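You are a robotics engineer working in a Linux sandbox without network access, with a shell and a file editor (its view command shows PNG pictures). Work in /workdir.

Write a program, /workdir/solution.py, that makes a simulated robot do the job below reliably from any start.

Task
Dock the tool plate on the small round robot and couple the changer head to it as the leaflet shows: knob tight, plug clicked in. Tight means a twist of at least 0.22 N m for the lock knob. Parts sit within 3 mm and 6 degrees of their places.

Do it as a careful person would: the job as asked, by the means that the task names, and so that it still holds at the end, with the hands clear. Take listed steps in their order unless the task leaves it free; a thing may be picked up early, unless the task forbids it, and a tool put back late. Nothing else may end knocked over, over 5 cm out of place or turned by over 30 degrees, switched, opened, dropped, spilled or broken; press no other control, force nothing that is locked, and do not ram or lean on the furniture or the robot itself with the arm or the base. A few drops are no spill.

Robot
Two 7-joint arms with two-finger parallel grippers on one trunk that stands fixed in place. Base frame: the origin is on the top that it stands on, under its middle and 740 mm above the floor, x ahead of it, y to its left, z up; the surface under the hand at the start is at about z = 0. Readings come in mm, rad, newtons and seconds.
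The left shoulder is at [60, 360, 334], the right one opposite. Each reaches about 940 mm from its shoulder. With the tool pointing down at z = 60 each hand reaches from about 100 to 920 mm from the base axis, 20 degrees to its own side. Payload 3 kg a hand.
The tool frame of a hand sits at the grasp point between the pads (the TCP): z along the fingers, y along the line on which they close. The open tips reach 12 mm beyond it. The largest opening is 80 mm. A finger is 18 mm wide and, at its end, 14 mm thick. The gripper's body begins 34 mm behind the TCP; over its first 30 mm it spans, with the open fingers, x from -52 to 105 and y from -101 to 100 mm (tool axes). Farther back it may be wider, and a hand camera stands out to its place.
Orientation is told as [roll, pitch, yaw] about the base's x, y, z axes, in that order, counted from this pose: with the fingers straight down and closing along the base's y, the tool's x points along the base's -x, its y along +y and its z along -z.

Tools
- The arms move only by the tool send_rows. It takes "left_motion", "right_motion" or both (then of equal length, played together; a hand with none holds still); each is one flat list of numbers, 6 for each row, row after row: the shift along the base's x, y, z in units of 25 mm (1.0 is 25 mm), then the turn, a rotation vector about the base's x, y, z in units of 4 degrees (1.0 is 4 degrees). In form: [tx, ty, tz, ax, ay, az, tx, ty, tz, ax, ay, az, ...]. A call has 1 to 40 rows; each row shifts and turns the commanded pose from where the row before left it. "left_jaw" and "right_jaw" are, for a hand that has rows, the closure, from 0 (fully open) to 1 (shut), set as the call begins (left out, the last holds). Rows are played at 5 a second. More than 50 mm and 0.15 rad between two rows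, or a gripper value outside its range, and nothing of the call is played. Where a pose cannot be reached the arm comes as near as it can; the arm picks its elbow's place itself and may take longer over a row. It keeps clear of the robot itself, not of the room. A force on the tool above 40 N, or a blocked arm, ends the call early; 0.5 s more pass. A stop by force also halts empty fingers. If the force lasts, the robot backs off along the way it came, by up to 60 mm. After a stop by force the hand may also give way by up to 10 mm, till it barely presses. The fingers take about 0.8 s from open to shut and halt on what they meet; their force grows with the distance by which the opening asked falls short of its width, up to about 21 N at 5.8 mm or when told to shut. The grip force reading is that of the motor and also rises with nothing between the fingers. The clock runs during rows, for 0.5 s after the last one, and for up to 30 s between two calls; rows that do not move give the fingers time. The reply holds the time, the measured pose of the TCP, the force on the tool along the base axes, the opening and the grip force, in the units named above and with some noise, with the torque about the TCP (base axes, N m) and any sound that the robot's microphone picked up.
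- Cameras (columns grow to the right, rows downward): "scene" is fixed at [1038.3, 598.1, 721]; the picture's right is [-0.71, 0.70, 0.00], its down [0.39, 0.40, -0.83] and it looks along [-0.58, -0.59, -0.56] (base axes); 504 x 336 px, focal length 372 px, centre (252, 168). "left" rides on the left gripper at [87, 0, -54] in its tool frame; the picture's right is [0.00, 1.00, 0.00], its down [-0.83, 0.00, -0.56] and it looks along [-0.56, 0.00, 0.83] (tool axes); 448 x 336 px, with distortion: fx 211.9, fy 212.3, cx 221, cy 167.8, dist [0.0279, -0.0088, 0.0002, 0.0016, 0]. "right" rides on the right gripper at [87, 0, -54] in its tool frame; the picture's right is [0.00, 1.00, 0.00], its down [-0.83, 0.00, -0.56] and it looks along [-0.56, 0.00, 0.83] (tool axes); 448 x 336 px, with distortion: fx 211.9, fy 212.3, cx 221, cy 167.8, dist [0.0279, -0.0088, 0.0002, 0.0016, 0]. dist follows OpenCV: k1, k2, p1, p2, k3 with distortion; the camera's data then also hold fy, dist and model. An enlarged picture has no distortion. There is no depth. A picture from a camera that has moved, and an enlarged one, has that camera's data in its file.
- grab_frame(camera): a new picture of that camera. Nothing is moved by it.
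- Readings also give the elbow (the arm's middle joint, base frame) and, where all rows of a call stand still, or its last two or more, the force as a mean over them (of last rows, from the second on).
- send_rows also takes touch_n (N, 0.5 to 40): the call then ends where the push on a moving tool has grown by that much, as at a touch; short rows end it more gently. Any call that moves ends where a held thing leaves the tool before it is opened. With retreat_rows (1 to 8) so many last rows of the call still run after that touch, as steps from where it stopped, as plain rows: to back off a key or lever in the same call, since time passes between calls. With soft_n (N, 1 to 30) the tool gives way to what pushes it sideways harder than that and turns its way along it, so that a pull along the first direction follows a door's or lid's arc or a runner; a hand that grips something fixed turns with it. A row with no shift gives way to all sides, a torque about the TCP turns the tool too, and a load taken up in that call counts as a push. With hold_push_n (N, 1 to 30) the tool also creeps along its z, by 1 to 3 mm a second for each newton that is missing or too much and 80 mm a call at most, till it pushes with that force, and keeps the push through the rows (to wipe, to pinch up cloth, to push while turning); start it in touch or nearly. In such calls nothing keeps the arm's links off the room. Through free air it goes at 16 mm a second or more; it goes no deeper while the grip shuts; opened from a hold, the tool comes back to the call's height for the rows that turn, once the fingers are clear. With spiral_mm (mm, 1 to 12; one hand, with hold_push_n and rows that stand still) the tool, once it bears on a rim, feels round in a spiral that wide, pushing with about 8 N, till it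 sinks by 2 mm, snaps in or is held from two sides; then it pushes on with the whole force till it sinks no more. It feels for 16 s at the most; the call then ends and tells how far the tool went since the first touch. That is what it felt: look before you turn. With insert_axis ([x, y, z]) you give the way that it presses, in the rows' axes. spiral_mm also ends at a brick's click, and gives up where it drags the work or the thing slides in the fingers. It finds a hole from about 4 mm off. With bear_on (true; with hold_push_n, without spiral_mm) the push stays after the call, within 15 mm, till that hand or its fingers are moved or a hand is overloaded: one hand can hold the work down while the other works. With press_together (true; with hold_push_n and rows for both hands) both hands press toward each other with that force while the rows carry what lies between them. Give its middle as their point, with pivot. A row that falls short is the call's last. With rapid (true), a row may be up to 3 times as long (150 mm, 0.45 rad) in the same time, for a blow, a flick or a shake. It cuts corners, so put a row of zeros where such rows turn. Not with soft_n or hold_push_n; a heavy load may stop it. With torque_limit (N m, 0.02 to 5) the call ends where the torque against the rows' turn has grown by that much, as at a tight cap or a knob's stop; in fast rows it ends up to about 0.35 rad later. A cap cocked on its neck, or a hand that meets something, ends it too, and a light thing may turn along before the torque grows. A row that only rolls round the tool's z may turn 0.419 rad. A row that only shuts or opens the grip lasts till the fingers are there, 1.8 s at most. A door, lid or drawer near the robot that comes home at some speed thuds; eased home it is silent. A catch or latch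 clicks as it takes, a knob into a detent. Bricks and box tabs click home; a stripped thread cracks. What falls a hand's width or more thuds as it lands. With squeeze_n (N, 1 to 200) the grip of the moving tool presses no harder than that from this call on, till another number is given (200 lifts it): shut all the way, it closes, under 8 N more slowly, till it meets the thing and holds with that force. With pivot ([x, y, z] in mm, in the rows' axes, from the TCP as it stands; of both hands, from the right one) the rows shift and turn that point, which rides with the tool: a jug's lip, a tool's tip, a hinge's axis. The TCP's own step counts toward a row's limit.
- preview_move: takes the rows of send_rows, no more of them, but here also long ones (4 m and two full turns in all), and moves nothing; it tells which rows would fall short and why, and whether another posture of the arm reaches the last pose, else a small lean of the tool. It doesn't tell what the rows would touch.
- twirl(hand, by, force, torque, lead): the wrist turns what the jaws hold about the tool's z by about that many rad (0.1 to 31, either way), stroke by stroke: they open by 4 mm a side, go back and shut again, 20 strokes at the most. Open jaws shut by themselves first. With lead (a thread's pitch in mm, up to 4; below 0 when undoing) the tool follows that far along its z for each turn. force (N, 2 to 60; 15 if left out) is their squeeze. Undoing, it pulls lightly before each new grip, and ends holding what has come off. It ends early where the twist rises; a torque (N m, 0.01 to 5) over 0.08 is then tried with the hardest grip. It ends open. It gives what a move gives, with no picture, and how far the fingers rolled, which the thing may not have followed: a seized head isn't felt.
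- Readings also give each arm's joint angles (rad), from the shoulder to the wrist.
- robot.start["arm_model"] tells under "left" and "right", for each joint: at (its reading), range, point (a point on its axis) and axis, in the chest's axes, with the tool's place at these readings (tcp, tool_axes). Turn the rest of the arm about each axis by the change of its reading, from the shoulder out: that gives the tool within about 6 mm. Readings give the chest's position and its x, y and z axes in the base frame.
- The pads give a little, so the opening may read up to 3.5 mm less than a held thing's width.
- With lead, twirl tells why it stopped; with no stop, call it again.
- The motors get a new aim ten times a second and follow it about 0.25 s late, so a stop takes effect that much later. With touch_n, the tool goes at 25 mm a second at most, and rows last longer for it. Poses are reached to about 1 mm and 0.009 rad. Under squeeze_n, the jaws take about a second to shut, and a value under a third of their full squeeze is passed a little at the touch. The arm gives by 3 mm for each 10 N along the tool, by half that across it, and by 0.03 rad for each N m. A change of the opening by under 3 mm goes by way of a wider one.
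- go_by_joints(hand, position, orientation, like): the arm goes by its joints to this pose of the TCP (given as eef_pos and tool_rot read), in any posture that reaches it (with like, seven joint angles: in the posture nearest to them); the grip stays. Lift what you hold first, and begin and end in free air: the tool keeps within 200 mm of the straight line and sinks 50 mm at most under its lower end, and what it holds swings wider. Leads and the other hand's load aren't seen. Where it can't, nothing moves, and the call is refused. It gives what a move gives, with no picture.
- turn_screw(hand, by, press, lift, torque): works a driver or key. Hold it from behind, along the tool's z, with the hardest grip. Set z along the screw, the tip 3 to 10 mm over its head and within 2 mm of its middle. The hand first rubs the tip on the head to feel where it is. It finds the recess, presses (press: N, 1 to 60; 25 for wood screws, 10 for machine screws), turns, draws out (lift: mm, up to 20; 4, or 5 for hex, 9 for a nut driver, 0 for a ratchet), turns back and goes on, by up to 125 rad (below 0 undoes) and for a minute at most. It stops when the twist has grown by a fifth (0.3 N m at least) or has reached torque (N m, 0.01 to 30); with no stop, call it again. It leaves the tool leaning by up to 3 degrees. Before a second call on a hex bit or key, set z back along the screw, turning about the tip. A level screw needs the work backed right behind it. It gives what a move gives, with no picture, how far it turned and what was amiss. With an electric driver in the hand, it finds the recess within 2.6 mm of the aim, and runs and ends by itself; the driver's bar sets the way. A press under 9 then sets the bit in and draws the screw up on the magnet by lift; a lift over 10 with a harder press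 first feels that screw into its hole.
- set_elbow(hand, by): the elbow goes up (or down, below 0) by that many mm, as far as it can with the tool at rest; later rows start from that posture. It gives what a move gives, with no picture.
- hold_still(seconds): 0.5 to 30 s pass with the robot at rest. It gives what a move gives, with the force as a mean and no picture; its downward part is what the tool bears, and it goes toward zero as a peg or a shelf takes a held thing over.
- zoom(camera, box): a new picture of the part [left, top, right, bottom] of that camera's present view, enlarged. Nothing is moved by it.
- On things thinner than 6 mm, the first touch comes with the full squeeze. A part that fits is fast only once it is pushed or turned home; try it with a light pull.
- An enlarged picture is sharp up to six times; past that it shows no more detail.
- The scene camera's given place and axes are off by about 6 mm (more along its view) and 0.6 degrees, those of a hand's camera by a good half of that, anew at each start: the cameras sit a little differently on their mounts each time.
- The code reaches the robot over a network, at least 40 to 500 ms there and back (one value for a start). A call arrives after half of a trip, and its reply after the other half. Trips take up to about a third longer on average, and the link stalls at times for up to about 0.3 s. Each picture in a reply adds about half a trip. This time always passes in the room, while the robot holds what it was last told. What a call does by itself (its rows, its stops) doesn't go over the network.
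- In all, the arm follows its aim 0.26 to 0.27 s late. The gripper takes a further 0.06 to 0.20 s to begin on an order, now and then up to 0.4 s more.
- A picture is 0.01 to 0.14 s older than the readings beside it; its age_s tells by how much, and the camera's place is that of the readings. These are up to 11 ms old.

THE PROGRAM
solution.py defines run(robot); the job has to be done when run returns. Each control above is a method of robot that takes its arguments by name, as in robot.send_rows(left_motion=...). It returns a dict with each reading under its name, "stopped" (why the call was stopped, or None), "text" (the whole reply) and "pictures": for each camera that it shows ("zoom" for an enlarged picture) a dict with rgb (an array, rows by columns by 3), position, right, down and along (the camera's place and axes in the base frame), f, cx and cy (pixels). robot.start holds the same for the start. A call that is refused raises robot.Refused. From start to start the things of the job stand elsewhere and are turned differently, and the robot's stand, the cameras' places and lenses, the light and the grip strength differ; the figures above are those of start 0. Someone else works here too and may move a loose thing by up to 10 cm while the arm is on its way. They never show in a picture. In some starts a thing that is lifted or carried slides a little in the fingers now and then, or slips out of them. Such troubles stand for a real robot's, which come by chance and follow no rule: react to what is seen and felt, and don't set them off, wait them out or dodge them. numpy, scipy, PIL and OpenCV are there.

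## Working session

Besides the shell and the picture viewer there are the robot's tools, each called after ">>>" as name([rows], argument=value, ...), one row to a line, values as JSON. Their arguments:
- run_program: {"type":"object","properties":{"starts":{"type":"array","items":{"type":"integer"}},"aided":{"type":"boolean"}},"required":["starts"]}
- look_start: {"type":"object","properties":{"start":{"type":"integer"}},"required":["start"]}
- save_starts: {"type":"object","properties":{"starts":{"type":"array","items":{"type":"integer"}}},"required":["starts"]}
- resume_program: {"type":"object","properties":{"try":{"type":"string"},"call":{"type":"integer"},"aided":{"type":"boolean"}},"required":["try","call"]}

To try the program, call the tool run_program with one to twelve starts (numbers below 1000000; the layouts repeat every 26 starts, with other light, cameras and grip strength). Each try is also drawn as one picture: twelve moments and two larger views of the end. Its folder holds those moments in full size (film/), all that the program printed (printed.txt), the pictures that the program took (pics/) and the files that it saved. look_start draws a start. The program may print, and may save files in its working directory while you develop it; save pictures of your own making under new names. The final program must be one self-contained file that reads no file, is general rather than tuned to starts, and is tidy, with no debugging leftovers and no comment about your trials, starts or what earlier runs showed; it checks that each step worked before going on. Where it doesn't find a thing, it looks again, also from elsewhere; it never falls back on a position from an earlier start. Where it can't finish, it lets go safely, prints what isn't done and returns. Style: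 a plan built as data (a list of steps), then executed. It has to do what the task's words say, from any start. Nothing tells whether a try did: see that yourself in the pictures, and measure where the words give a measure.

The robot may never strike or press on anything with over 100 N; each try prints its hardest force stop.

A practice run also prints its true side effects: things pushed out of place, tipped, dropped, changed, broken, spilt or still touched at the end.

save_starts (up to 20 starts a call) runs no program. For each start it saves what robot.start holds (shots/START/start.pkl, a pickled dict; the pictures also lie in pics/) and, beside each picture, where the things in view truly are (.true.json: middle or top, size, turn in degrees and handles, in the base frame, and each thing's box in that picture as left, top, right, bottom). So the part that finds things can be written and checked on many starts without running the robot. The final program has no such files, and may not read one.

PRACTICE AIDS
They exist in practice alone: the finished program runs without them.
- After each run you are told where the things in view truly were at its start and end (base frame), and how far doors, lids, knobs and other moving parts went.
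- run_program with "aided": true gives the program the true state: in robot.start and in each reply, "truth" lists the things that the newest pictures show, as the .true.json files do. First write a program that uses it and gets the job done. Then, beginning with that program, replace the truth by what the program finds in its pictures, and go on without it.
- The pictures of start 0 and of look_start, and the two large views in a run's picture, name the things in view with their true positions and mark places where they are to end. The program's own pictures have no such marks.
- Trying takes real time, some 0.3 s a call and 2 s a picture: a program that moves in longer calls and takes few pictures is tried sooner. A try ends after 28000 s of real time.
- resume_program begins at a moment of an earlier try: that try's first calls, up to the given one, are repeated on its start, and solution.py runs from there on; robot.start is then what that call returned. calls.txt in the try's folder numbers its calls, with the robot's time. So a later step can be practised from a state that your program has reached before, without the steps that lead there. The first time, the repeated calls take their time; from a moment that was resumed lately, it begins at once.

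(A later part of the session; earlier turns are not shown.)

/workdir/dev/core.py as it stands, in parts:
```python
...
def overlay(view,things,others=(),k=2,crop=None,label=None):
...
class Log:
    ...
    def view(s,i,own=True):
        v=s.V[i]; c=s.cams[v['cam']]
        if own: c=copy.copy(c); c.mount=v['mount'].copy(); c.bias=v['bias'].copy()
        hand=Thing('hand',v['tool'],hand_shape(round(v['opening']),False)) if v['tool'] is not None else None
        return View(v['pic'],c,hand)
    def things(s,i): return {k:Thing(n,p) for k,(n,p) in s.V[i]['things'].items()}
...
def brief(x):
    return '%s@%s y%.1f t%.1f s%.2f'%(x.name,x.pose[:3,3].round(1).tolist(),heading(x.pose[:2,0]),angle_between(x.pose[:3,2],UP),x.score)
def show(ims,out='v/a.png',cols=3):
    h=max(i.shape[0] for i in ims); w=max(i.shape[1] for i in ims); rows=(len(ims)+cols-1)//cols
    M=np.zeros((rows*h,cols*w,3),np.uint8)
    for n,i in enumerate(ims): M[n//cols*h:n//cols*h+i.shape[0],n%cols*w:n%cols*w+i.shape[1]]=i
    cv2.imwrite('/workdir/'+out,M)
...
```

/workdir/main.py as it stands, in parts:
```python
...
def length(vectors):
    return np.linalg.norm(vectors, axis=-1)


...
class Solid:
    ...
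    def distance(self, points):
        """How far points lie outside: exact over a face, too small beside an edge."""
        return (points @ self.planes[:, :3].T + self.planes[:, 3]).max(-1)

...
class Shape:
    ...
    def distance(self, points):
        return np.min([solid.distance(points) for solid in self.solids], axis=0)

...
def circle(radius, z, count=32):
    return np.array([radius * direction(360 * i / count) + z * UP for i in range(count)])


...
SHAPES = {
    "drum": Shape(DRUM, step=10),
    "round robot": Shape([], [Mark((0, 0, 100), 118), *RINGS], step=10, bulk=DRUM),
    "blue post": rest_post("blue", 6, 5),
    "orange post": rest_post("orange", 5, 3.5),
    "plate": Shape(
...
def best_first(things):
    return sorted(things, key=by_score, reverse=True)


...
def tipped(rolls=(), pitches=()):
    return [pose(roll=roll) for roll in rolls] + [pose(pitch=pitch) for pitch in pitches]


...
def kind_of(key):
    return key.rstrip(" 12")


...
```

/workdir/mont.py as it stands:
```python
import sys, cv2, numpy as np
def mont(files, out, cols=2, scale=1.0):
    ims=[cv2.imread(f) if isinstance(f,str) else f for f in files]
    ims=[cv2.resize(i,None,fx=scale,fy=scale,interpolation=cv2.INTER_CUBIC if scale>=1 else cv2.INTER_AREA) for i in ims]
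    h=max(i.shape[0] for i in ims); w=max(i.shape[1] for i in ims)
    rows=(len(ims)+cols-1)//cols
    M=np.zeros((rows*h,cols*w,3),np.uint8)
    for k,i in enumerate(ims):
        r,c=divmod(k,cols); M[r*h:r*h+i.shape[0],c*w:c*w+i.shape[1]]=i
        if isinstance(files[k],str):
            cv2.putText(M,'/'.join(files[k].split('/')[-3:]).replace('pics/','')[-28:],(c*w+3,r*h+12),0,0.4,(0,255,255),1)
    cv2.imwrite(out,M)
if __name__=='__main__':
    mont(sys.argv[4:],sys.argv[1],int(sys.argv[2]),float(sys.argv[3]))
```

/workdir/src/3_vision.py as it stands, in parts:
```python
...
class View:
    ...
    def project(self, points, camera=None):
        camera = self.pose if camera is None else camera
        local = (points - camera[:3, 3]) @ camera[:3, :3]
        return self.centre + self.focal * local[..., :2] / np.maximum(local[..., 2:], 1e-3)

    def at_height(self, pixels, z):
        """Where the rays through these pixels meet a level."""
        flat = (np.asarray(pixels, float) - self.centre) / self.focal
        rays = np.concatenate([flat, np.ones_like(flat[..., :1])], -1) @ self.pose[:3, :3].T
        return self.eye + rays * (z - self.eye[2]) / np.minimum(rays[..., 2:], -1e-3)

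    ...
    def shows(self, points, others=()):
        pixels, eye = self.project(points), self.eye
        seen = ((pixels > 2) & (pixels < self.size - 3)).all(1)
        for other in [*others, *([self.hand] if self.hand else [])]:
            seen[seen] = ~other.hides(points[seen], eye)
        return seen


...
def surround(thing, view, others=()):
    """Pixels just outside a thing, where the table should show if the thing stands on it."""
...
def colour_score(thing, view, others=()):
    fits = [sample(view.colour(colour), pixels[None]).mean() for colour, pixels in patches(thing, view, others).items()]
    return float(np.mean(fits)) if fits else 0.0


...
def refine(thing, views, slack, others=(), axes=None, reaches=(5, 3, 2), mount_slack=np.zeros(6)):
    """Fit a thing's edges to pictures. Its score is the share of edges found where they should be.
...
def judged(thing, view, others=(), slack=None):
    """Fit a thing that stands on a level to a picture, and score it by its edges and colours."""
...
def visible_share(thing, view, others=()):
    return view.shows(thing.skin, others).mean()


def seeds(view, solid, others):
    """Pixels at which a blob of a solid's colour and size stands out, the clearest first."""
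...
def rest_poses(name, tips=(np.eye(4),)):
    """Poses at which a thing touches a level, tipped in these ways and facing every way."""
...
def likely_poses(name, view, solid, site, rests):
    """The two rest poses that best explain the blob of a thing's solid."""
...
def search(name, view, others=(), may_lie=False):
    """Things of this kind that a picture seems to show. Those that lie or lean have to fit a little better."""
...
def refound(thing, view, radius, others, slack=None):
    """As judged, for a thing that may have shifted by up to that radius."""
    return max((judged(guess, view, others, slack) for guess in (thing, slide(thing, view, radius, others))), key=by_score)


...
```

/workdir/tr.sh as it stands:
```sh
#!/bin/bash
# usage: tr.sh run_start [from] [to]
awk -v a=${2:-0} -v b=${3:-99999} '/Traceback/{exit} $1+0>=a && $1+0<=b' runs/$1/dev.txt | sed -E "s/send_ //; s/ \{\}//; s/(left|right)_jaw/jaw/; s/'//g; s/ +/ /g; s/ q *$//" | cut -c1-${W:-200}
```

>>> run_program(starts=[184,185,186,196,183,191], aided=true)

```text
start 184: the program ran to its end; ended at 645 s after 345 calls; force stops 0; side effects: none; picture: runs/031_start184/film.png
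truly, at the start (base frame, mm): blue rest post middle [525.0, 357.0, 25.0], turned -151.0 degrees; orange rest post middle [241.0, 66.0, 25.0], turned -159.0 degrees; oval tool plate middle [348.0, -291.0, 27.0], turned -128.0 degrees; guide pin middle [498.0, 124.0, 18.0], turned 18.0 degrees; guide pin middle [343.0, 352.0, 18.0], turned 138.0 degrees; changer head middle [575.0, -292.0, 13.0], turned -57.0 degrees; lock knob middle [144.0, 34.0, 9.0], turned 85.0 degrees; code plug middle [551.0, 134.0, 22.0], turned -10.0 degrees; small round robot middle [430.0, -50.0, 50.0], turned -90.0 degrees; peg holder middle [410.0, 220.0, 9.0], turned -90.0 degrees; leaflet middle [715.0, 309.0, 133.0], turned -93.0 degrees
truly, at the end (base frame, mm): blue rest post middle [430.0, -12.0, 113.0], turned -59.0 degrees; orange rest post middle [430.0, -88.0, 113.0], turned 170.0 degrees; oval tool plate middle [430.0, -50.0, 151.0], turned -90.0 degrees; guide pin middle [445.0, -71.0, 146.0], turned 48.0 degrees; guide pin middle [445.0, -31.0, 146.0], turned 166.0 degrees; changer head middle [495.0, -203.0, 27.0], turned -148.0 degrees; lock knob middle [144.0, 34.0, 9.0], turned 85.0 degrees; code plug middle [551.0, 134.0, 22.0], turned -10.0 degrees; small round robot middle [430.0, -50.0, 50.0], turned -90.0 degrees; peg holder middle [410.0, 220.0, 9.0], turned -90.0 degrees
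fetch True 21 s [0]; dropped [([495.0, -203.0, 27.0], 90)]
head: the head is out of reach
head: the head is out of reach
head: the head is not to be seen
fetch False 327 s [90]; cpu 288 s 274 MB

start 185: the program ran to its end; ended at 695 s after 439 calls; force stops 0; side effects: none; picture: runs/031_start185/film.png
truly, at the start (base frame, mm): blue rest post middle [689.0, 96.0, 25.0], turned -78.0 degrees; orange rest post middle [754.0, -186.0, 25.0], turned -28.0 degrees; oval tool plate middle [507.0, 152.0, 27.0], turned -153.0 degrees; guide pin middle [757.0, -137.0, 18.0], turned -165.0 degrees; guide pin middle [776.0, 49.0, 18.0], turned -31.0 degrees; changer head middle [269.0, -46.0, 13.0], turned 54.0 degrees; lock knob middle [672.0, -208.0, 9.0], turned 147.0 degrees; code plug middle [620.0, 123.0, 22.0], turned -131.0 degrees; small round robot middle [500.0, -80.0, 50.0], turned -180.0 degrees; leaflet middle [741.0, -386.0, 133.0], turned -173.0 degrees; peg holder middle [770.0, -60.0, 9.0], turned -180.0 degrees
truly, at the end (base frame, mm): blue rest post middle [538.0, -80.0, 113.0], turned 27.0 degrees; orange rest post middle [462.0, -80.0, 113.0], turned 122.0 degrees; oval tool plate middle [499.0, -81.0, 151.0], turned -180.0 degrees; guide pin middle [480.0, -96.0, 146.0], turned 165.0 degrees; guide pin middle [519.0, -95.0, 146.0], turned 73.0 degrees; changer head middle [425.0, -519.0, 13.0], turned 20.0 degrees; lock knob middle [672.0, -208.0, 9.0], turned 147.0 degrees; code plug middle [620.0, 123.0, 22.0], turned -131.0 degrees; leaflet middle [741.0, -386.0, 133.0], turned -173.0 degrees; small round robot middle [500.0, -80.0, 50.0], turned 180.0 degrees
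fetch True 16 s [0]; dropped 
head: the head is not to be seen
head: the head is not to be seen
fetch False 346 s [0]; cpu 225 s 277 MB

start 186: the program ran to its end; ended at 752 s after 428 calls; force stops 0; side effects: none; picture: runs/031_start186/film.png
truly, at the start (base frame, mm): blue rest post middle [499.0, -17.0, 25.0], turned -69.0 degrees; orange rest post middle [173.0, -120.0, 25.0], turned 177.0 degrees; oval tool plate middle [320.0, -400.0, 27.0], turned -75.0 degrees; guide pin middle [252.0, 43.0, 18.0], turned 161.0 degrees; guide pin middle [490.0, 146.0, 18.0], turned 177.0 degrees; changer head middle [489.0, -487.0, 13.0], turned -37.0 degrees; lock knob middle [150.0, -192.0, 9.0], turned 64.0 degrees; code plug middle [440.0, 59.0, 22.0], turned 35.0 degrees; leaflet middle [669.0, -50.0, 133.0], turned -103.0 degrees; small round robot middle [380.0, -200.0, 50.0], turned -90.0 degrees; peg holder middle [360.0, 70.0, 9.0], turned -90.0 degrees
truly, at the end (base frame, mm): blue rest post middle [380.0, -161.0, 113.0], turned -10.0 degrees; oval tool plate middle [380.0, -199.0, 151.0], turned -90.0 degrees; guide pin middle [395.0, -179.0, 146.0], turned 147.0 degrees; guide pin middle [395.0, -219.0, 146.0], turned -167.0 degrees; changer head middle [598.0, -405.0, 84.0], turned 64.0 degrees; lock knob middle [150.0, -192.0, 9.0], turned 64.0 degrees; code plug middle [440.0, 59.0, 22.0], turned 35.0 degrees; small round robot middle [380.0, -200.0, 50.0], turned -90.0 degrees; leaflet middle [670.0, -50.0, 133.0], turned -102.0 degrees; peg holder middle [360.0, 70.0, 9.0], turned -90.0 degrees
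head: the head has left the fingers
fetch True 49 s [0]; dropped 
fetch True 27 s [0]; dropped [([507.0, -394.0, 27.0], 90)]
head: the head is not where it was
head: the head is not where it was
head: the head is not to be seen
fetch False 304 s [90]; cpu 272 s 281 MB

start 196: the program ran to its end; ended at 1189 s after 553 calls; force stops 0; side effects: cd head was dropped, not set down; picture: runs/031_start196/film.png
truly, at the start (base frame, mm): blue rest post middle [377.0, 295.0, 25.0], turned 43.0 degrees; orange rest post middle [592.0, 139.0, 25.0], turned 99.0 degrees; oval tool plate middle [206.0, -302.0, 27.0], turned 33.0 degrees; guide pin middle [493.0, 7.0, 18.0], turned -44.0 degrees; guide pin middle [320.0, 53.0, 18.0], turned -61.0 degrees; changer head middle [542.0, -344.0, 13.0], turned -11.0 degrees; lock knob middle [251.0, -42.0, 9.0], turned 116.0 degrees; code plug middle [559.0, 220.0, 22.0], turned 47.0 degrees; small round robot middle [430.0, -150.0, 50.0], turned -90.0 degrees; leaflet middle [744.0, 159.0, 133.0], turned -93.0 degrees; peg holder middle [410.0, 120.0, 9.0], turned -90.0 degrees
truly, at the end (base frame, mm): blue rest post middle [430.0, -111.0, 113.0], turned 147.0 degrees; orange rest post middle [430.0, -187.0, 113.0], turned 11.0 degrees; oval tool plate middle [430.0, -149.0, 151.0], turned -89.0 degrees; guide pin middle [445.0, -168.0, 146.0], turned -14.0 degrees; guide pin middle [445.0, -128.0, 146.0], turned 38.0 degrees; changer head middle [481.0, 113.0, 24.0], turned -123.0 degrees; lock knob middle [251.0, -42.0, 9.0], turned 116.0 degrees; code plug middle [559.0, 220.0, 22.0], turned 47.0 degrees; small round robot middle [430.0, -150.0, 50.0], turned -90.0 degrees; peg holder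 middle [402.0, 122.0, 9.0], turned -89.0 degrees
fetch True 29 s [0]; dropped 
fetch True 157 s [0]; dropped 
fetch True 31 s [0]; dropped [([481.0, 113.0, 24.0], 165)]
head: the head is not to be seen
head: the head is out of reach
head: the head is not to be seen
fetch False 532 s [165]; cpu 394 s 298 MB

start 183: the program ran to its end; ended at 1431 s after 835 calls; force stops 0; side effects: none; picture: runs/031_start183/film.png
truly, at the start (base frame, mm): blue rest post middle [644.0, -184.0, 25.0], turned -22.0 degrees; orange rest post middle [423.0, 132.0, 25.0], turned -151.0 degrees; oval tool plate middle [304.0, 142.0, 27.0], turned 1.0 degrees; guide pin middle [566.0, -172.0, 18.0], turned 156.0 degrees; guide pin middle [723.0, -195.0, 18.0], turned -159.0 degrees; changer head middle [173.0, -98.0, 13.0], turned 96.0 degrees; lock knob middle [584.0, 135.0, 9.0], turned -164.0 degrees; code plug middle [722.0, -145.0, 22.0], turned 74.0 degrees; leaflet middle [580.0, -390.0, 133.0], turned 176.0 degrees; peg holder middle [670.0, -60.0, 9.0], turned -180.0 degrees; small round robot middle [400.0, -80.0, 50.0], turned -180.0 degrees
truly, at the end (base frame, mm): blue rest post middle [355.0, 61.0, 10.0], turned 138.0 degrees; orange rest post middle [379.0, -177.0, 110.0], turned 90.0 degrees; oval tool plate middle [400.0, -80.0, 127.0], turned 180.0 degrees; guide pin middle [566.0, -172.0, 18.0], turned 156.0 degrees; guide pin middle [723.0, -195.0, 18.0], turned -159.0 degrees; changer head middle [173.0, -98.0, 13.0], turned 96.0 degrees; lock knob middle [584.0, 135.0, 9.0], turned -164.0 degrees; code plug middle [722.0, -145.0, 22.0], turned 74.0 degrees; small round robot middle [400.0, -80.0, 50.0], turned 180.0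 degrees; leaflet middle [580.0, -390.0, 133.0], turned 176.0 degrees; peg holder middle [670.0, -60.0, 9.0], turned -180.0 degrees
blue post: the blue post has left the fingers
blue post: the blue post has left the fingers
blue post: the blue post is not to be seen
blue post: the blue post is not to be seen
blue post: the blue post is not to be seen
plate: the plate does not sit in its place
plate: the plate does not sit in its place
plate: the plate cannot be made out in the fingers
plate: the plate stops 3 mm short
plate: the plate does not sit in its place
plate: the plate does not sit in its place
plate: the plate does not sit in its place
plate: the plate does not sit in its place
plate: the plate does not sit in its place
plate: the plate does not sit in its place
plate: the plate does not sit in its place
plate: the plate does not sit in its place
                            ~~~~~~~~~~~~^^^^^^
  File "solution.py", line 1864, in seat_of
    return self.things[step.base].pose @ pose(step.seat)
           ~~~~~~~~~~~^^^^^^^^^^^
KeyError: 'plate'

cpu 304 s 353 MB

start 191: the program ran to its end; ended at 2826 s after 1218 calls; force stops 0; side effects: none; picture: runs/031_start191/film.png
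truly, at the start (base frame, mm): blue rest post middle [523.0, 64.0, 25.0], turned 165.0 degrees; orange rest post middle [163.0, 193.0, 25.0], turned -150.0 degrees; oval tool plate middle [285.0, -369.0, 27.0], turned -168.0 degrees; changer head middle [478.0, -333.0, 13.0], turned 23.0 degrees; lock knob middle [133.0, -187.0, 9.0], turned -165.0 degrees; code plug middle [168.0, -8.0, 22.0], turned -176.0 degrees; leaflet middle [661.0, 45.0, 133.0], turned -88.0 degrees; small round robot middle [380.0, -100.0, 50.0], turned -90.0 degrees
truly, at the end (base frame, mm): blue rest post middle [381.0, -62.0, 113.0], turned -105.0 degrees; orange rest post middle [381.0, -138.0, 113.0], turned -93.0 degrees; oval tool plate middle [381.0, -100.0, 151.0], turned -90.0 degrees; guide pin middle [396.0, -79.0, 146.0], turned -161.0 degrees; changer head middle [381.0, -97.0, 153.0], turned -90.0 degrees; lock knob middle [133.0, -187.0, 9.0], turned -165.0 degrees; code plug middle [168.0, -8.0, 22.0], turned -176.0 degrees; small round robot middle [381.0, -100.0, 50.0], turned -90.0 degrees; peg holder middle [360.0, 170.0, 9.0], turned -90.0 degrees
pin 2: the pin 2 has left the fingers
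pin 2: the pin 2 is out of reach
pin 2: the pin 2 is not where it was
pin 2: the pin 2 is not where it was
pin 2: the pin 2 is not where it was
pin 2: the fingers did not close on the pin 2
pin 2: the pin 2 is out of reach
pin 2: the pin 2 is out of reach
pin 2: the pin 2 is not where it was
pin 2: the pin 2 is out of reach
pin 2: the pin 2 is not where it was
pin 2: the pin 2 is not where it was
fetch True 21 s [0]; dropped [([417.0, -292.0, 13.0], 180)]
head: the head is not where it was
fetch True 164 s [90]; no drop place
dropped [([510.0, -351.0, 140.0], 90)]
fetch True 0 s [90]; seated True [([381.0, -97.0, 153.0], 0)]
cpu 1370 s 491 MB
```

```bash
cd /workdir; W=170 ./tr.sh 031_start183 | grep -E "=> (inspect|approach|look_again|prepare)|TROUBLE (checked|pick|find|look|approach|line_up)|inspect |set_down|left the" | cut -c1-160 | head -30
cat > dev/track.py <<'E'
exec(open('/workdir/dev/core.py').read())
L=Log(sys.argv[1]); last={}
for i,v in enumerate(L.V):
    now=[(x['centre'],x['tilt']) for x in (v['truth'] or []) if sys.argv[2] in x['name']]
    for c in now:
        k=tuple(np.round(np.array(c[0])/4))
        if k not in last: last[k]=1; print(i,v['tag'],c)
E
python3 dev/track.py 031_start183 blue | head
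```

```text
 96.3 => prepare holder@[671.3, -60.4, 0.0] y-0.1 t0.0 s0.92; plate@[303.9, 142.6, -0.0] y1.7 t0.0 s0.72; head@[173.3, -95.9, -0.0] y96.1 t0.0 s0.76; knob@[585.
 130.4 => approach right c24 [646.0, -186.0, 28.0, -30.0, 0.0] w20 dTrue cpu 1.0
 130.4 => look_again blue post@[644.6, -183.7, -0.0] y0.0 t0.0 s0.86 cpu 0.2
 135.4 => look_again blue post@[644.7, -184.0, -0.0] y0.0 t0.0 s0.78 cpu 0.2
 142.1 r 19 [569.9, -146.1, 171.0] [0.2, -0.3, 8.9] F [0.3, -0.9, -0.7] w 0.0 q [0.2, 0.2, 0.2, 2.2, -0.1, 0.7, 0.3] row 10 (right hand): the held thing left th
 146.0 TROUBLE approach the blue post has left the fingers
 146.0 TROUBLE line_up the blue post has left the fingers
 146.0 TROUBLE set_in the blue post has left the fingers
 148.2 inspect blue post blue post@[664.6, -236.6, 10.0] y32.0 t90.0 s0.84
 153.1 => inspect blue post@[664.1, -236.7, 10.0] y31.8 t90.0 s0.78 cpu 1.2
 159.6 => approach right c147 [677.0, -258.0, 14.0, -88.0, 0.0] w31.977241335952165 dFalse cpu 0.2
 159.6 => look_again blue post@[664.3, -236.4, 10.0] y31.7 t90.0 s0.88 cpu 0.4
 164.8 => look_again blue post@[664.5, -236.5, 10.0] y32.1 t90.0 s0.86 cpu 0.5
 170.6 set_down blue post
 194.0 => approach right c2 [491.0, 233.0, 15.0, 240.0, 0.0] wNone dTrue cpu 2.4
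 201.9 => set_down cpu 4.1
 211.6 inspect blue post blue post@[502.6, 253.8, 10.0] y-30.0 t90.0 s0.80
 217.2 => inspect blue post@[502.2, 253.9, 10.0] y-30.0 t90.0 s0.89 cpu 1.6
 223.1 => approach left c23 [487.0, 228.0, 17.0, -120.0, 36.0] w20 dTrue cpu 0.2
 223.1 => look_again blue post@[501.9, 254.3, 10.0] y-30.2 t90.0 s0.86 cpu 0.4
 228.1 => look_again blue post@[501.9, 254.4, 10.0] y-30.0 t90.0 s0.88 cpu 0.3
 234.3 l 17 [453.4, -10.6, 169.8] [0.3, -34.5, -132.1] F [0.3, 0.1, -0.2] w 0.0 q [0.5, 0.3, 0.1, 2.2, 0.7, 0.9, -2.2] row 15 (left hand): the held thing left t
 239.3 TROUBLE approach the blue post has left the fingers
 239.3 TROUBLE line_up the blue post has left the fingers
 239.3 TROUBLE set_in the blue post has left the fingers
 242.0 inspect blue post blue post@[310.2, 73.1, 10.0] y168.7 t90.0 s0.39
 247.7 => inspect NOT THERE cpu 1.5
 271.2 inspect blue post blue post@[322.5, 81.6, -0.0] y0.0 t0.0 s0.43
 276.0 => inspect NOT THERE cpu 1.5
 385.1 TROUBLE find the blue post is not to be seen
0 prepare/find_work ([644.0, -184.0, 25.0], 0)
23 line_up/fetch/find ([677.0, -257.0, 10.0], 90)
28 line_up/fetch/find ([490.0, 233.0, 10.0], 90)
33 line_up/fetch/find ([318.0, 99.0, 14.0], 68)
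162 set_in/line_up/look_in_hand ([355.0, 61.0, 10.0], 90)
```

```bash
cd /workdir; python3 dev/track.py 031_start191 "guide pin" | head -14; W=170 ./tr.sh 031_start191 | awk '/pin 2 has left/{f=1} f' | grep -E "=> (inspect|approach|look_again)|TROUBLE (pick|find|push_clear)|inspect pin" | cut -c1-140 | head -40
```

```text
7 prepare/survey ([222.0, -43.0, 18.0], 0)
9 prepare/survey ([455.0, 58.0, 18.0], 0)
35 set_in/line_up/look_in_hand ([394.0, -81.0, 168.0], 0)
36 set_in/confirm ([396.0, -80.0, 146.0], 0)
39 line_up/fetch/find ([453.0, 14.0, 6.0], 90)
119 line_up/fetch/find ([456.0, 5.0, 6.0], 90)
 344.2 inspect pin 2 pin@[363.1, 93.2, 6.0] y-87.3 t90.0 s0.52
 360.0 => inspect pin@[347.7, 19.9, 6.0] y94.8 t90.0 s0.67 cpu 2.7
 360.0 => approach NONE of 0 cpu 0.0
 360.0 TROUBLE push_clear the pin 2 is out of reach
 378.5 inspect pin 2 pin@[350.1, 86.0, 24.0] y-89.8 t90.0 s0.61
 397.3 => inspect NOT THERE cpu 2.7
 397.3 inspect pin 2 pin@[333.4, 138.5, 24.0] y158.5 t90.0 s0.43
 401.6 => inspect NOT THERE cpu 4.3
 401.6 inspect pin 2 pin@[305.8, 132.7, 24.0] y107.5 t90.0 s0.38
 407.8 => inspect NOT THERE cpu 2.7
 407.8 inspect pin 2 pin@[404.4, -45.8, 100.0] y0.0 t0.0 s0.35
 413.3 => inspect NOT THERE cpu 3.5
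 413.3 inspect pin 2 pin@[417.4, 184.1, -0.0] y0.0 t0.0 s0.33
 424.6 => inspect NOT THERE cpu 3.2
 435.5 inspect pin 2 pin@[344.3, 232.0, 24.0] y-91.5 t90.0 s0.49
 448.9 => inspect NOT THERE cpu 3.0
 448.9 inspect pin 2 pin@[466.4, -304.5, 6.0] y119.2 t90.0 s0.45
 458.2 => inspect NOT THERE cpu 2.8
 458.2 inspect pin 2 pin@[302.5, 193.2, 24.0] y84.0 t90.0 s0.44
 465.4 => inspect pin@[332.6, 196.1, 18.0] y0.0 t0.0 s0.61 cpu 4.5
 476.5 => approach left c32 [333.0, 196.0, 46.0, 0.0, 5.0] w12 dTrue cpu 0.2
 476.5 TROUBLE pick the pin 2 is not where it was
 479.4 inspect pin 2 pin@[333.1, 196.2, 18.0] y0.0 t0.0 s0.55
 490.9 => inspect NOT THERE cpu 4.7
 490.9 inspect pin 2 pin@[333.4, 149.6, 18.0] y0.0 t0.0 s0.53
 497.4 => inspect pin@[333.6, 146.8, 18.0] y0.0 t0.0 s0.59 cpu 4.4
 504.7 => approach left c27 [334.0, 147.0, 45.0, 0.0, 0.0] w12 dTrue cpu 0.2
 504.7 TROUBLE pick the pin 2 is not where it was
 507.9 inspect pin 2 pin@[333.4, 146.2, 18.0] y0.0 t0.0 s0.49
 518.8 => inspect NOT THERE cpu 4.6
 518.8 inspect pin 2 pin@[379.8, 123.2, 18.0] y0.0 t0.0 s0.48
 525.5 => inspect NOT THERE cpu 3.4
 525.5 inspect pin 2 pin@[413.2, 146.5, 24.0] y-0.8 t90.0 s0.46
 530.9 => inspect NOT THERE cpu 3.2
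 530.9 inspect pin 2 pin@[379.4, 215.9, 24.0] y134.5 t90.0 s0.45
 536.3 => inspect pin@[384.7, 222.2, 18.0] y0.0 t0.0 s0.67 cpu 2.6
 542.1 => approach left c27 [385.0, 222.0, 46.0, 0.0, 0.0] w12 dTrue cpu 0.2
 542.1 TROUBLE pick the pin 2 is not where it was
 545.3 inspect pin 2 pin@[383.5, 221.4, 18.0] y0.0 t0.0 s0.51
 557.5 => inspect NOT THERE cpu 4.7
```

```bash
cd /workdir; cat > dev/a70.py <<'E'
exec(open('/workdir/dev/core.py').read())
ims=[]
for run,key,P,idx in (('031_start183','blue post',(318,99,14),range(33,42)),('031_start191','pin 2',(453,14,6),range(38,60))):
    L=Log(run); P=np.array(P,float); n=0
    for i in idx:
        v=L.view(i); T=L.things(i); T.pop(key,None); oth=list(T.values())
        if v.shows(P[None],[])[0] and n<3 and (v.shows(P[None],oth)[0] or n==0):
            F=best_first(search(kind_of(key),v,oth,True)); print(i,L.V[i]['tag'],v.shows(P[None],oth),[brief(f) for f in F[:3]]); im=overlay(v,F[:1],k=1); c=v.project(P); cv2.circle(im,(int(c[0]),int(c[1])),30,(0,255,255)); ims.append(im); n+=1
show(ims)
E
python3 dev/a70.py
```

```text
33 line_up/fetch/find [ True] ['blue post@[310.2, 73.1, 10.0] y168.7 t90.0 s0.39', 'blue post@[323.3, 94.9, 0.0] y0.0 t0.0 s0.26']
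35 fetch/find/inspect [ True] ['blue post@[314.3, 71.3, 10.0] y177.9 t90.0 s0.40', 'blue post@[314.4, 71.3, 10.0] y177.9 t90.0 s0.39', 'blue post@[315.8, 119.4, 10.0] y-1.4 t90.0 s0.38']
37 line_up/fetch/find [ True] ['blue post@[309.8, 74.2, 10.0] y161.2 t90.0 s0.54', 'blue post@[313.7, 73.2, 10.0] y166.9 t90.0 s0.45', 'blue post@[317.4, 85.3, 0.0] y0.0 t0.0 s0.35']
39 line_up/fetch/find [ True] ['pin@[363.1, 93.2, 6.0] y-87.3 t90.0 s0.52', 'pin@[356.2, 85.9, 24.0] y-90.8 t90.0 s0.52', 'pin@[319.8, 86.2, 24.0] y89.7 t90.0 s0.51']
```

View /workdir/v/a.png

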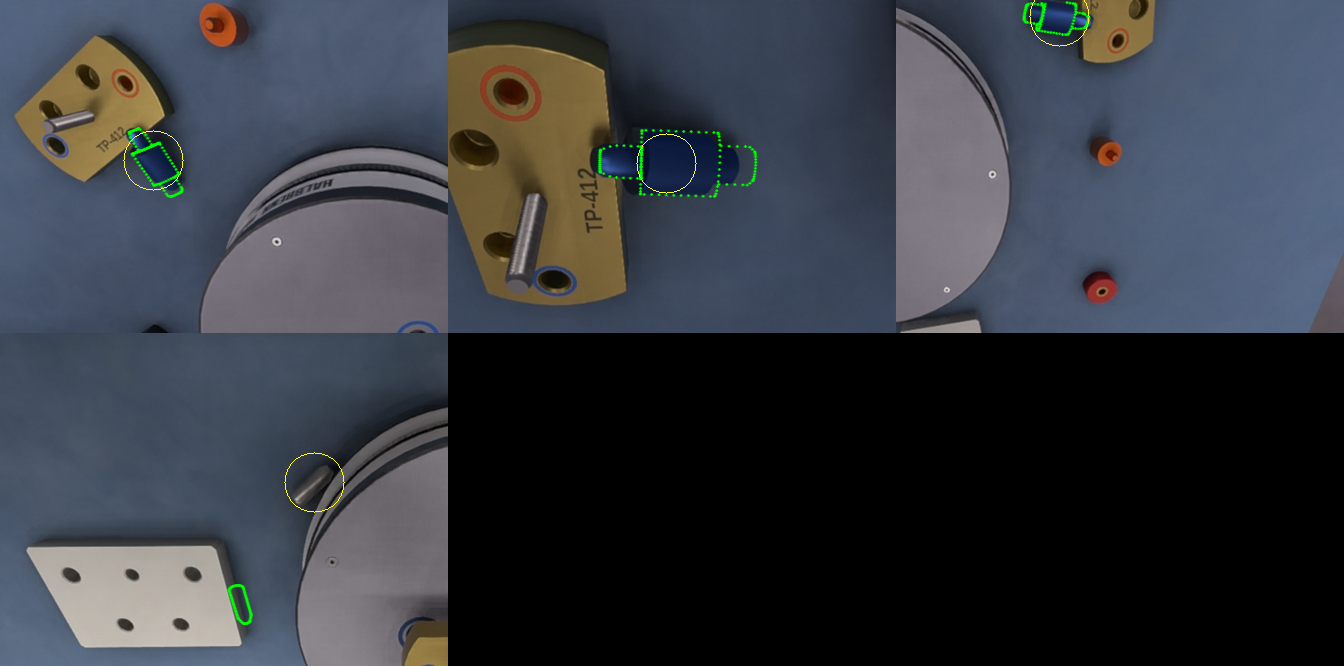

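```bash
cd /workdir; cat > dev/a71.py <<'E'
exec(open('/workdir/dev/core.py').read())
L=Log('031_start191'); P=np.array((453,14,6.)); sol=SHAPES['pin'].solids[0]; n=0
for i in range(38,119):
    v=L.view(i); T=L.things(i); T.pop('pin 2',None); oth=list(T.values())
    if v.shows(P[None],oth)[0] and n<9:
        n+=1; S=list(seeds(v,sol,oth)); d=[length(v.at_height(p,6)-P) for p,_ in S]; k=int(np.argmin(d))
        F=best_first([judged(g,v,oth) for g in likely_poses('pin',v,sol,(v.project(P),0),rest_poses('pin',tipped([90])))])
        print(i,L.V[i]['tag'][-12:],'rank',k,'of',len(S),'d %.0f'%d[k],[(brief(f),round(min(o.distance(f.skin).min() for o in oth),1),round(visible_share(f,v,oth),2)) for f in F[:1]])
print()
L=Log('031_start185'); P=np.array((425,-519,13.)); ims=[]
for i,V in enumerate(L.V):
    if any('head' in x['name'] and x['centre'][1]<-500 for x in V['truth'] or []) and len(ims)<3 and V['cam']!='scene':
        v=L.view(i); T=L.things(i); T.pop('head',None); oth=list(T.values()); F=best_first(search('head',v,oth,True)); print(i,V['tag'],v.shows(P[None],oth),[brief(f) for f in F[:1]]); ims.append(overlay(v,F[:1],k=1))
L=Log('031_start186')
for i,V in enumerate(L.V):
    t=[x for x in (V['truth'] or []) if 'head' in x['name']]
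    if t and t[0]['centre'][2]>80 and t[0]['tilt']>80 and V['tag'].endswith(('inspect','look_again')) and len(ims)<6:
        v=L.view(i); T=L.things(i); h=T.pop('head',None); oth=list(T.values()); F=[refound(h,v,14,oth)] if h else best_first(search('head',v,oth,True))[:1]; print(i,V['tag'],[(brief(f),round(refine(f,[v],[1]*6,oth).score,2),round(colour_score(f,v,oth),2),len(surround(f,v,oth))) for f in F]); ims.append(overlay(v,F,k=1))
show(ims)
E
python3 dev/a71.py
```

```text
39 p/fetch/find rank 14 of 20 d 14 [('pin@[462.4, 1.5, 6.0] y-141.3 t90.0 s0.72', np.float64(0.7), np.float64(1.0))]
67 p/fetch/find rank 21 of 30 d 16 [('pin@[441.1, 29.1, 6.0] y39.3 t90.0 s0.90', np.float64(1.7), np.float64(1.0))]
81 p/fetch/find rank 4 of 18 d 102 [('pin@[442.3, 31.1, 6.0] y36.0 t90.0 s0.74', np.float64(2.1), np.float64(1.0))]
86 /find/survey rank 17 of 22 d 15 [('pin@[441.5, 28.0, 6.0] y39.1 t90.0 s0.76', np.float64(1.6), np.float64(0.91))]
109 /find/survey rank 1 of 14 d 16 [('pin@[437.0, 28.4, 6.0] y58.6 t90.0 s0.55', np.float64(7.3), np.float64(0.86))]
110 find/inspect rank 0 of 2 d 15 [('pin@[441.5, 29.1, 6.0] y39.4 t90.0 s0.95', np.float64(1.7), np.float64(1.0))]
111 k/look_again rank 0 of 4 d 10 [('pin@[440.3, 28.2, 6.0] y49.6 t90.0 s0.45', np.float64(5.2), np.float64(1.0))]

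46  [ True] ['head@[426.4, -517.3, 0.0] y19.5 t0.0 s0.70']
47 fetch/find [ True] ['head@[426.4, -517.2, -0.0] y19.5 t0.0 s0.61']
48 fetch/find [False] []
67 fetch/pick/look_again [('head@[585.0, -406.0, 81.8] y0.3 t90.0 s0.73', 0.77, 0.96, 6)]
68 fetch/pick/look_again [('head@[585.7, -405.9, 81.8] y-0.2 t90.0 s0.13', 0.84, 0.0, 11)]
71 fetch/find/inspect [('head@[584.4, -405.8, 81.8] y0.3 t90.0 s0.62', 0.78, 0.93, 40)]
```

View /workdir/v/a.png

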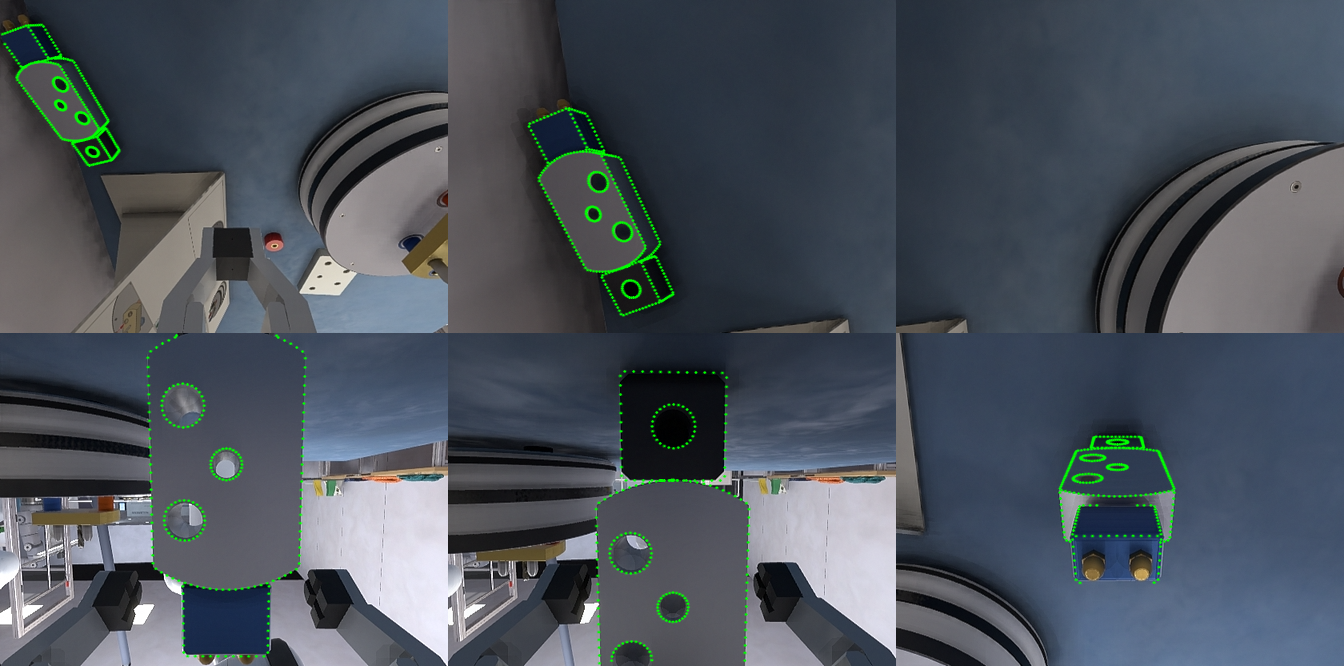

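```bash
cd /workdir; ls; wc -l src/*.py; cat build.sh; ls dev | head -120
```

```text
build.sh
dev
main.py
mont.py
pics
runs
shots
solution.py
src
src_012
src_013
src_015
src_016
src_017
src_022
src_025
src_027
src_029
start0
tr.sh
v
   119 src/1_geometry.py
   237 src/2_shapes.py
   507 src/3_vision.py
   246 src/4_arm.py
   427 src/5_plan.py
   648 src/6_job.py
  2184 total
#!/bin/bash
cd /workdir; cat src/*.py > main.py
if [ "$1" = final ]; then cp main.py solution.py; else cat main.py dev/wrap.py $1 > solution.py; fi
python3 -c "exec(open('main.py').read())" && wc -l main.py
a1.py
a10.py
a11.py
a12.py
a13.py
a14.py
a15.py
a16.py
a17.py
a18.py
a19.py
a2.py
a20.py
a21.py
a22.py
a23.py
a24.py
a25.py
a26.py
a27.py
a28.py
a29.py
a3.py
a30.py
a31.py
a32.py
a33.py
a34.py
a35.py
a36.py
a37.py
a38.py
a39.py
a4.py
a40.py
a41.py
a42.py
a43.py
a44.py
a45.py
a46.py
a47.py
a48.py
a49.py
a5.py
a50.py
a51.py
a52.py
a53.py
a54.py
a55.py
a56.py
a57.py
a58.py
a59.py
a6.py
a60.py
a61.py
a62.py
a63.py
a64.py
a65.py
a66.py
a67.py
a68.py
a69.py
a7.py
a70.py
a71.py
a8.py
a9.py
c1.py
cases.txt
core.py
drops.py
drops.txt
e1.py
e2.py
e3.py
e4.py
e5.py
e6.py
e61.py
e62.py
e63.py
e64.py
e65.py
e66.py
e7.py
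e8.py
e9.py
ed.py
edge.py
fit0.py
h1.py
hand.pkl
handlib.py
k1.py
k2.py
k3.py
k4.py
lib0.py
lib1.py
m1.py
m10.py
m2.py
m3.py
m4.py
m5.py
m6.py
m7.py
m8.py
m9.py
mkhand.py
p1.py
par3.pkl
pins.pkl
pins2.pkl
plot.py
resume.py
```

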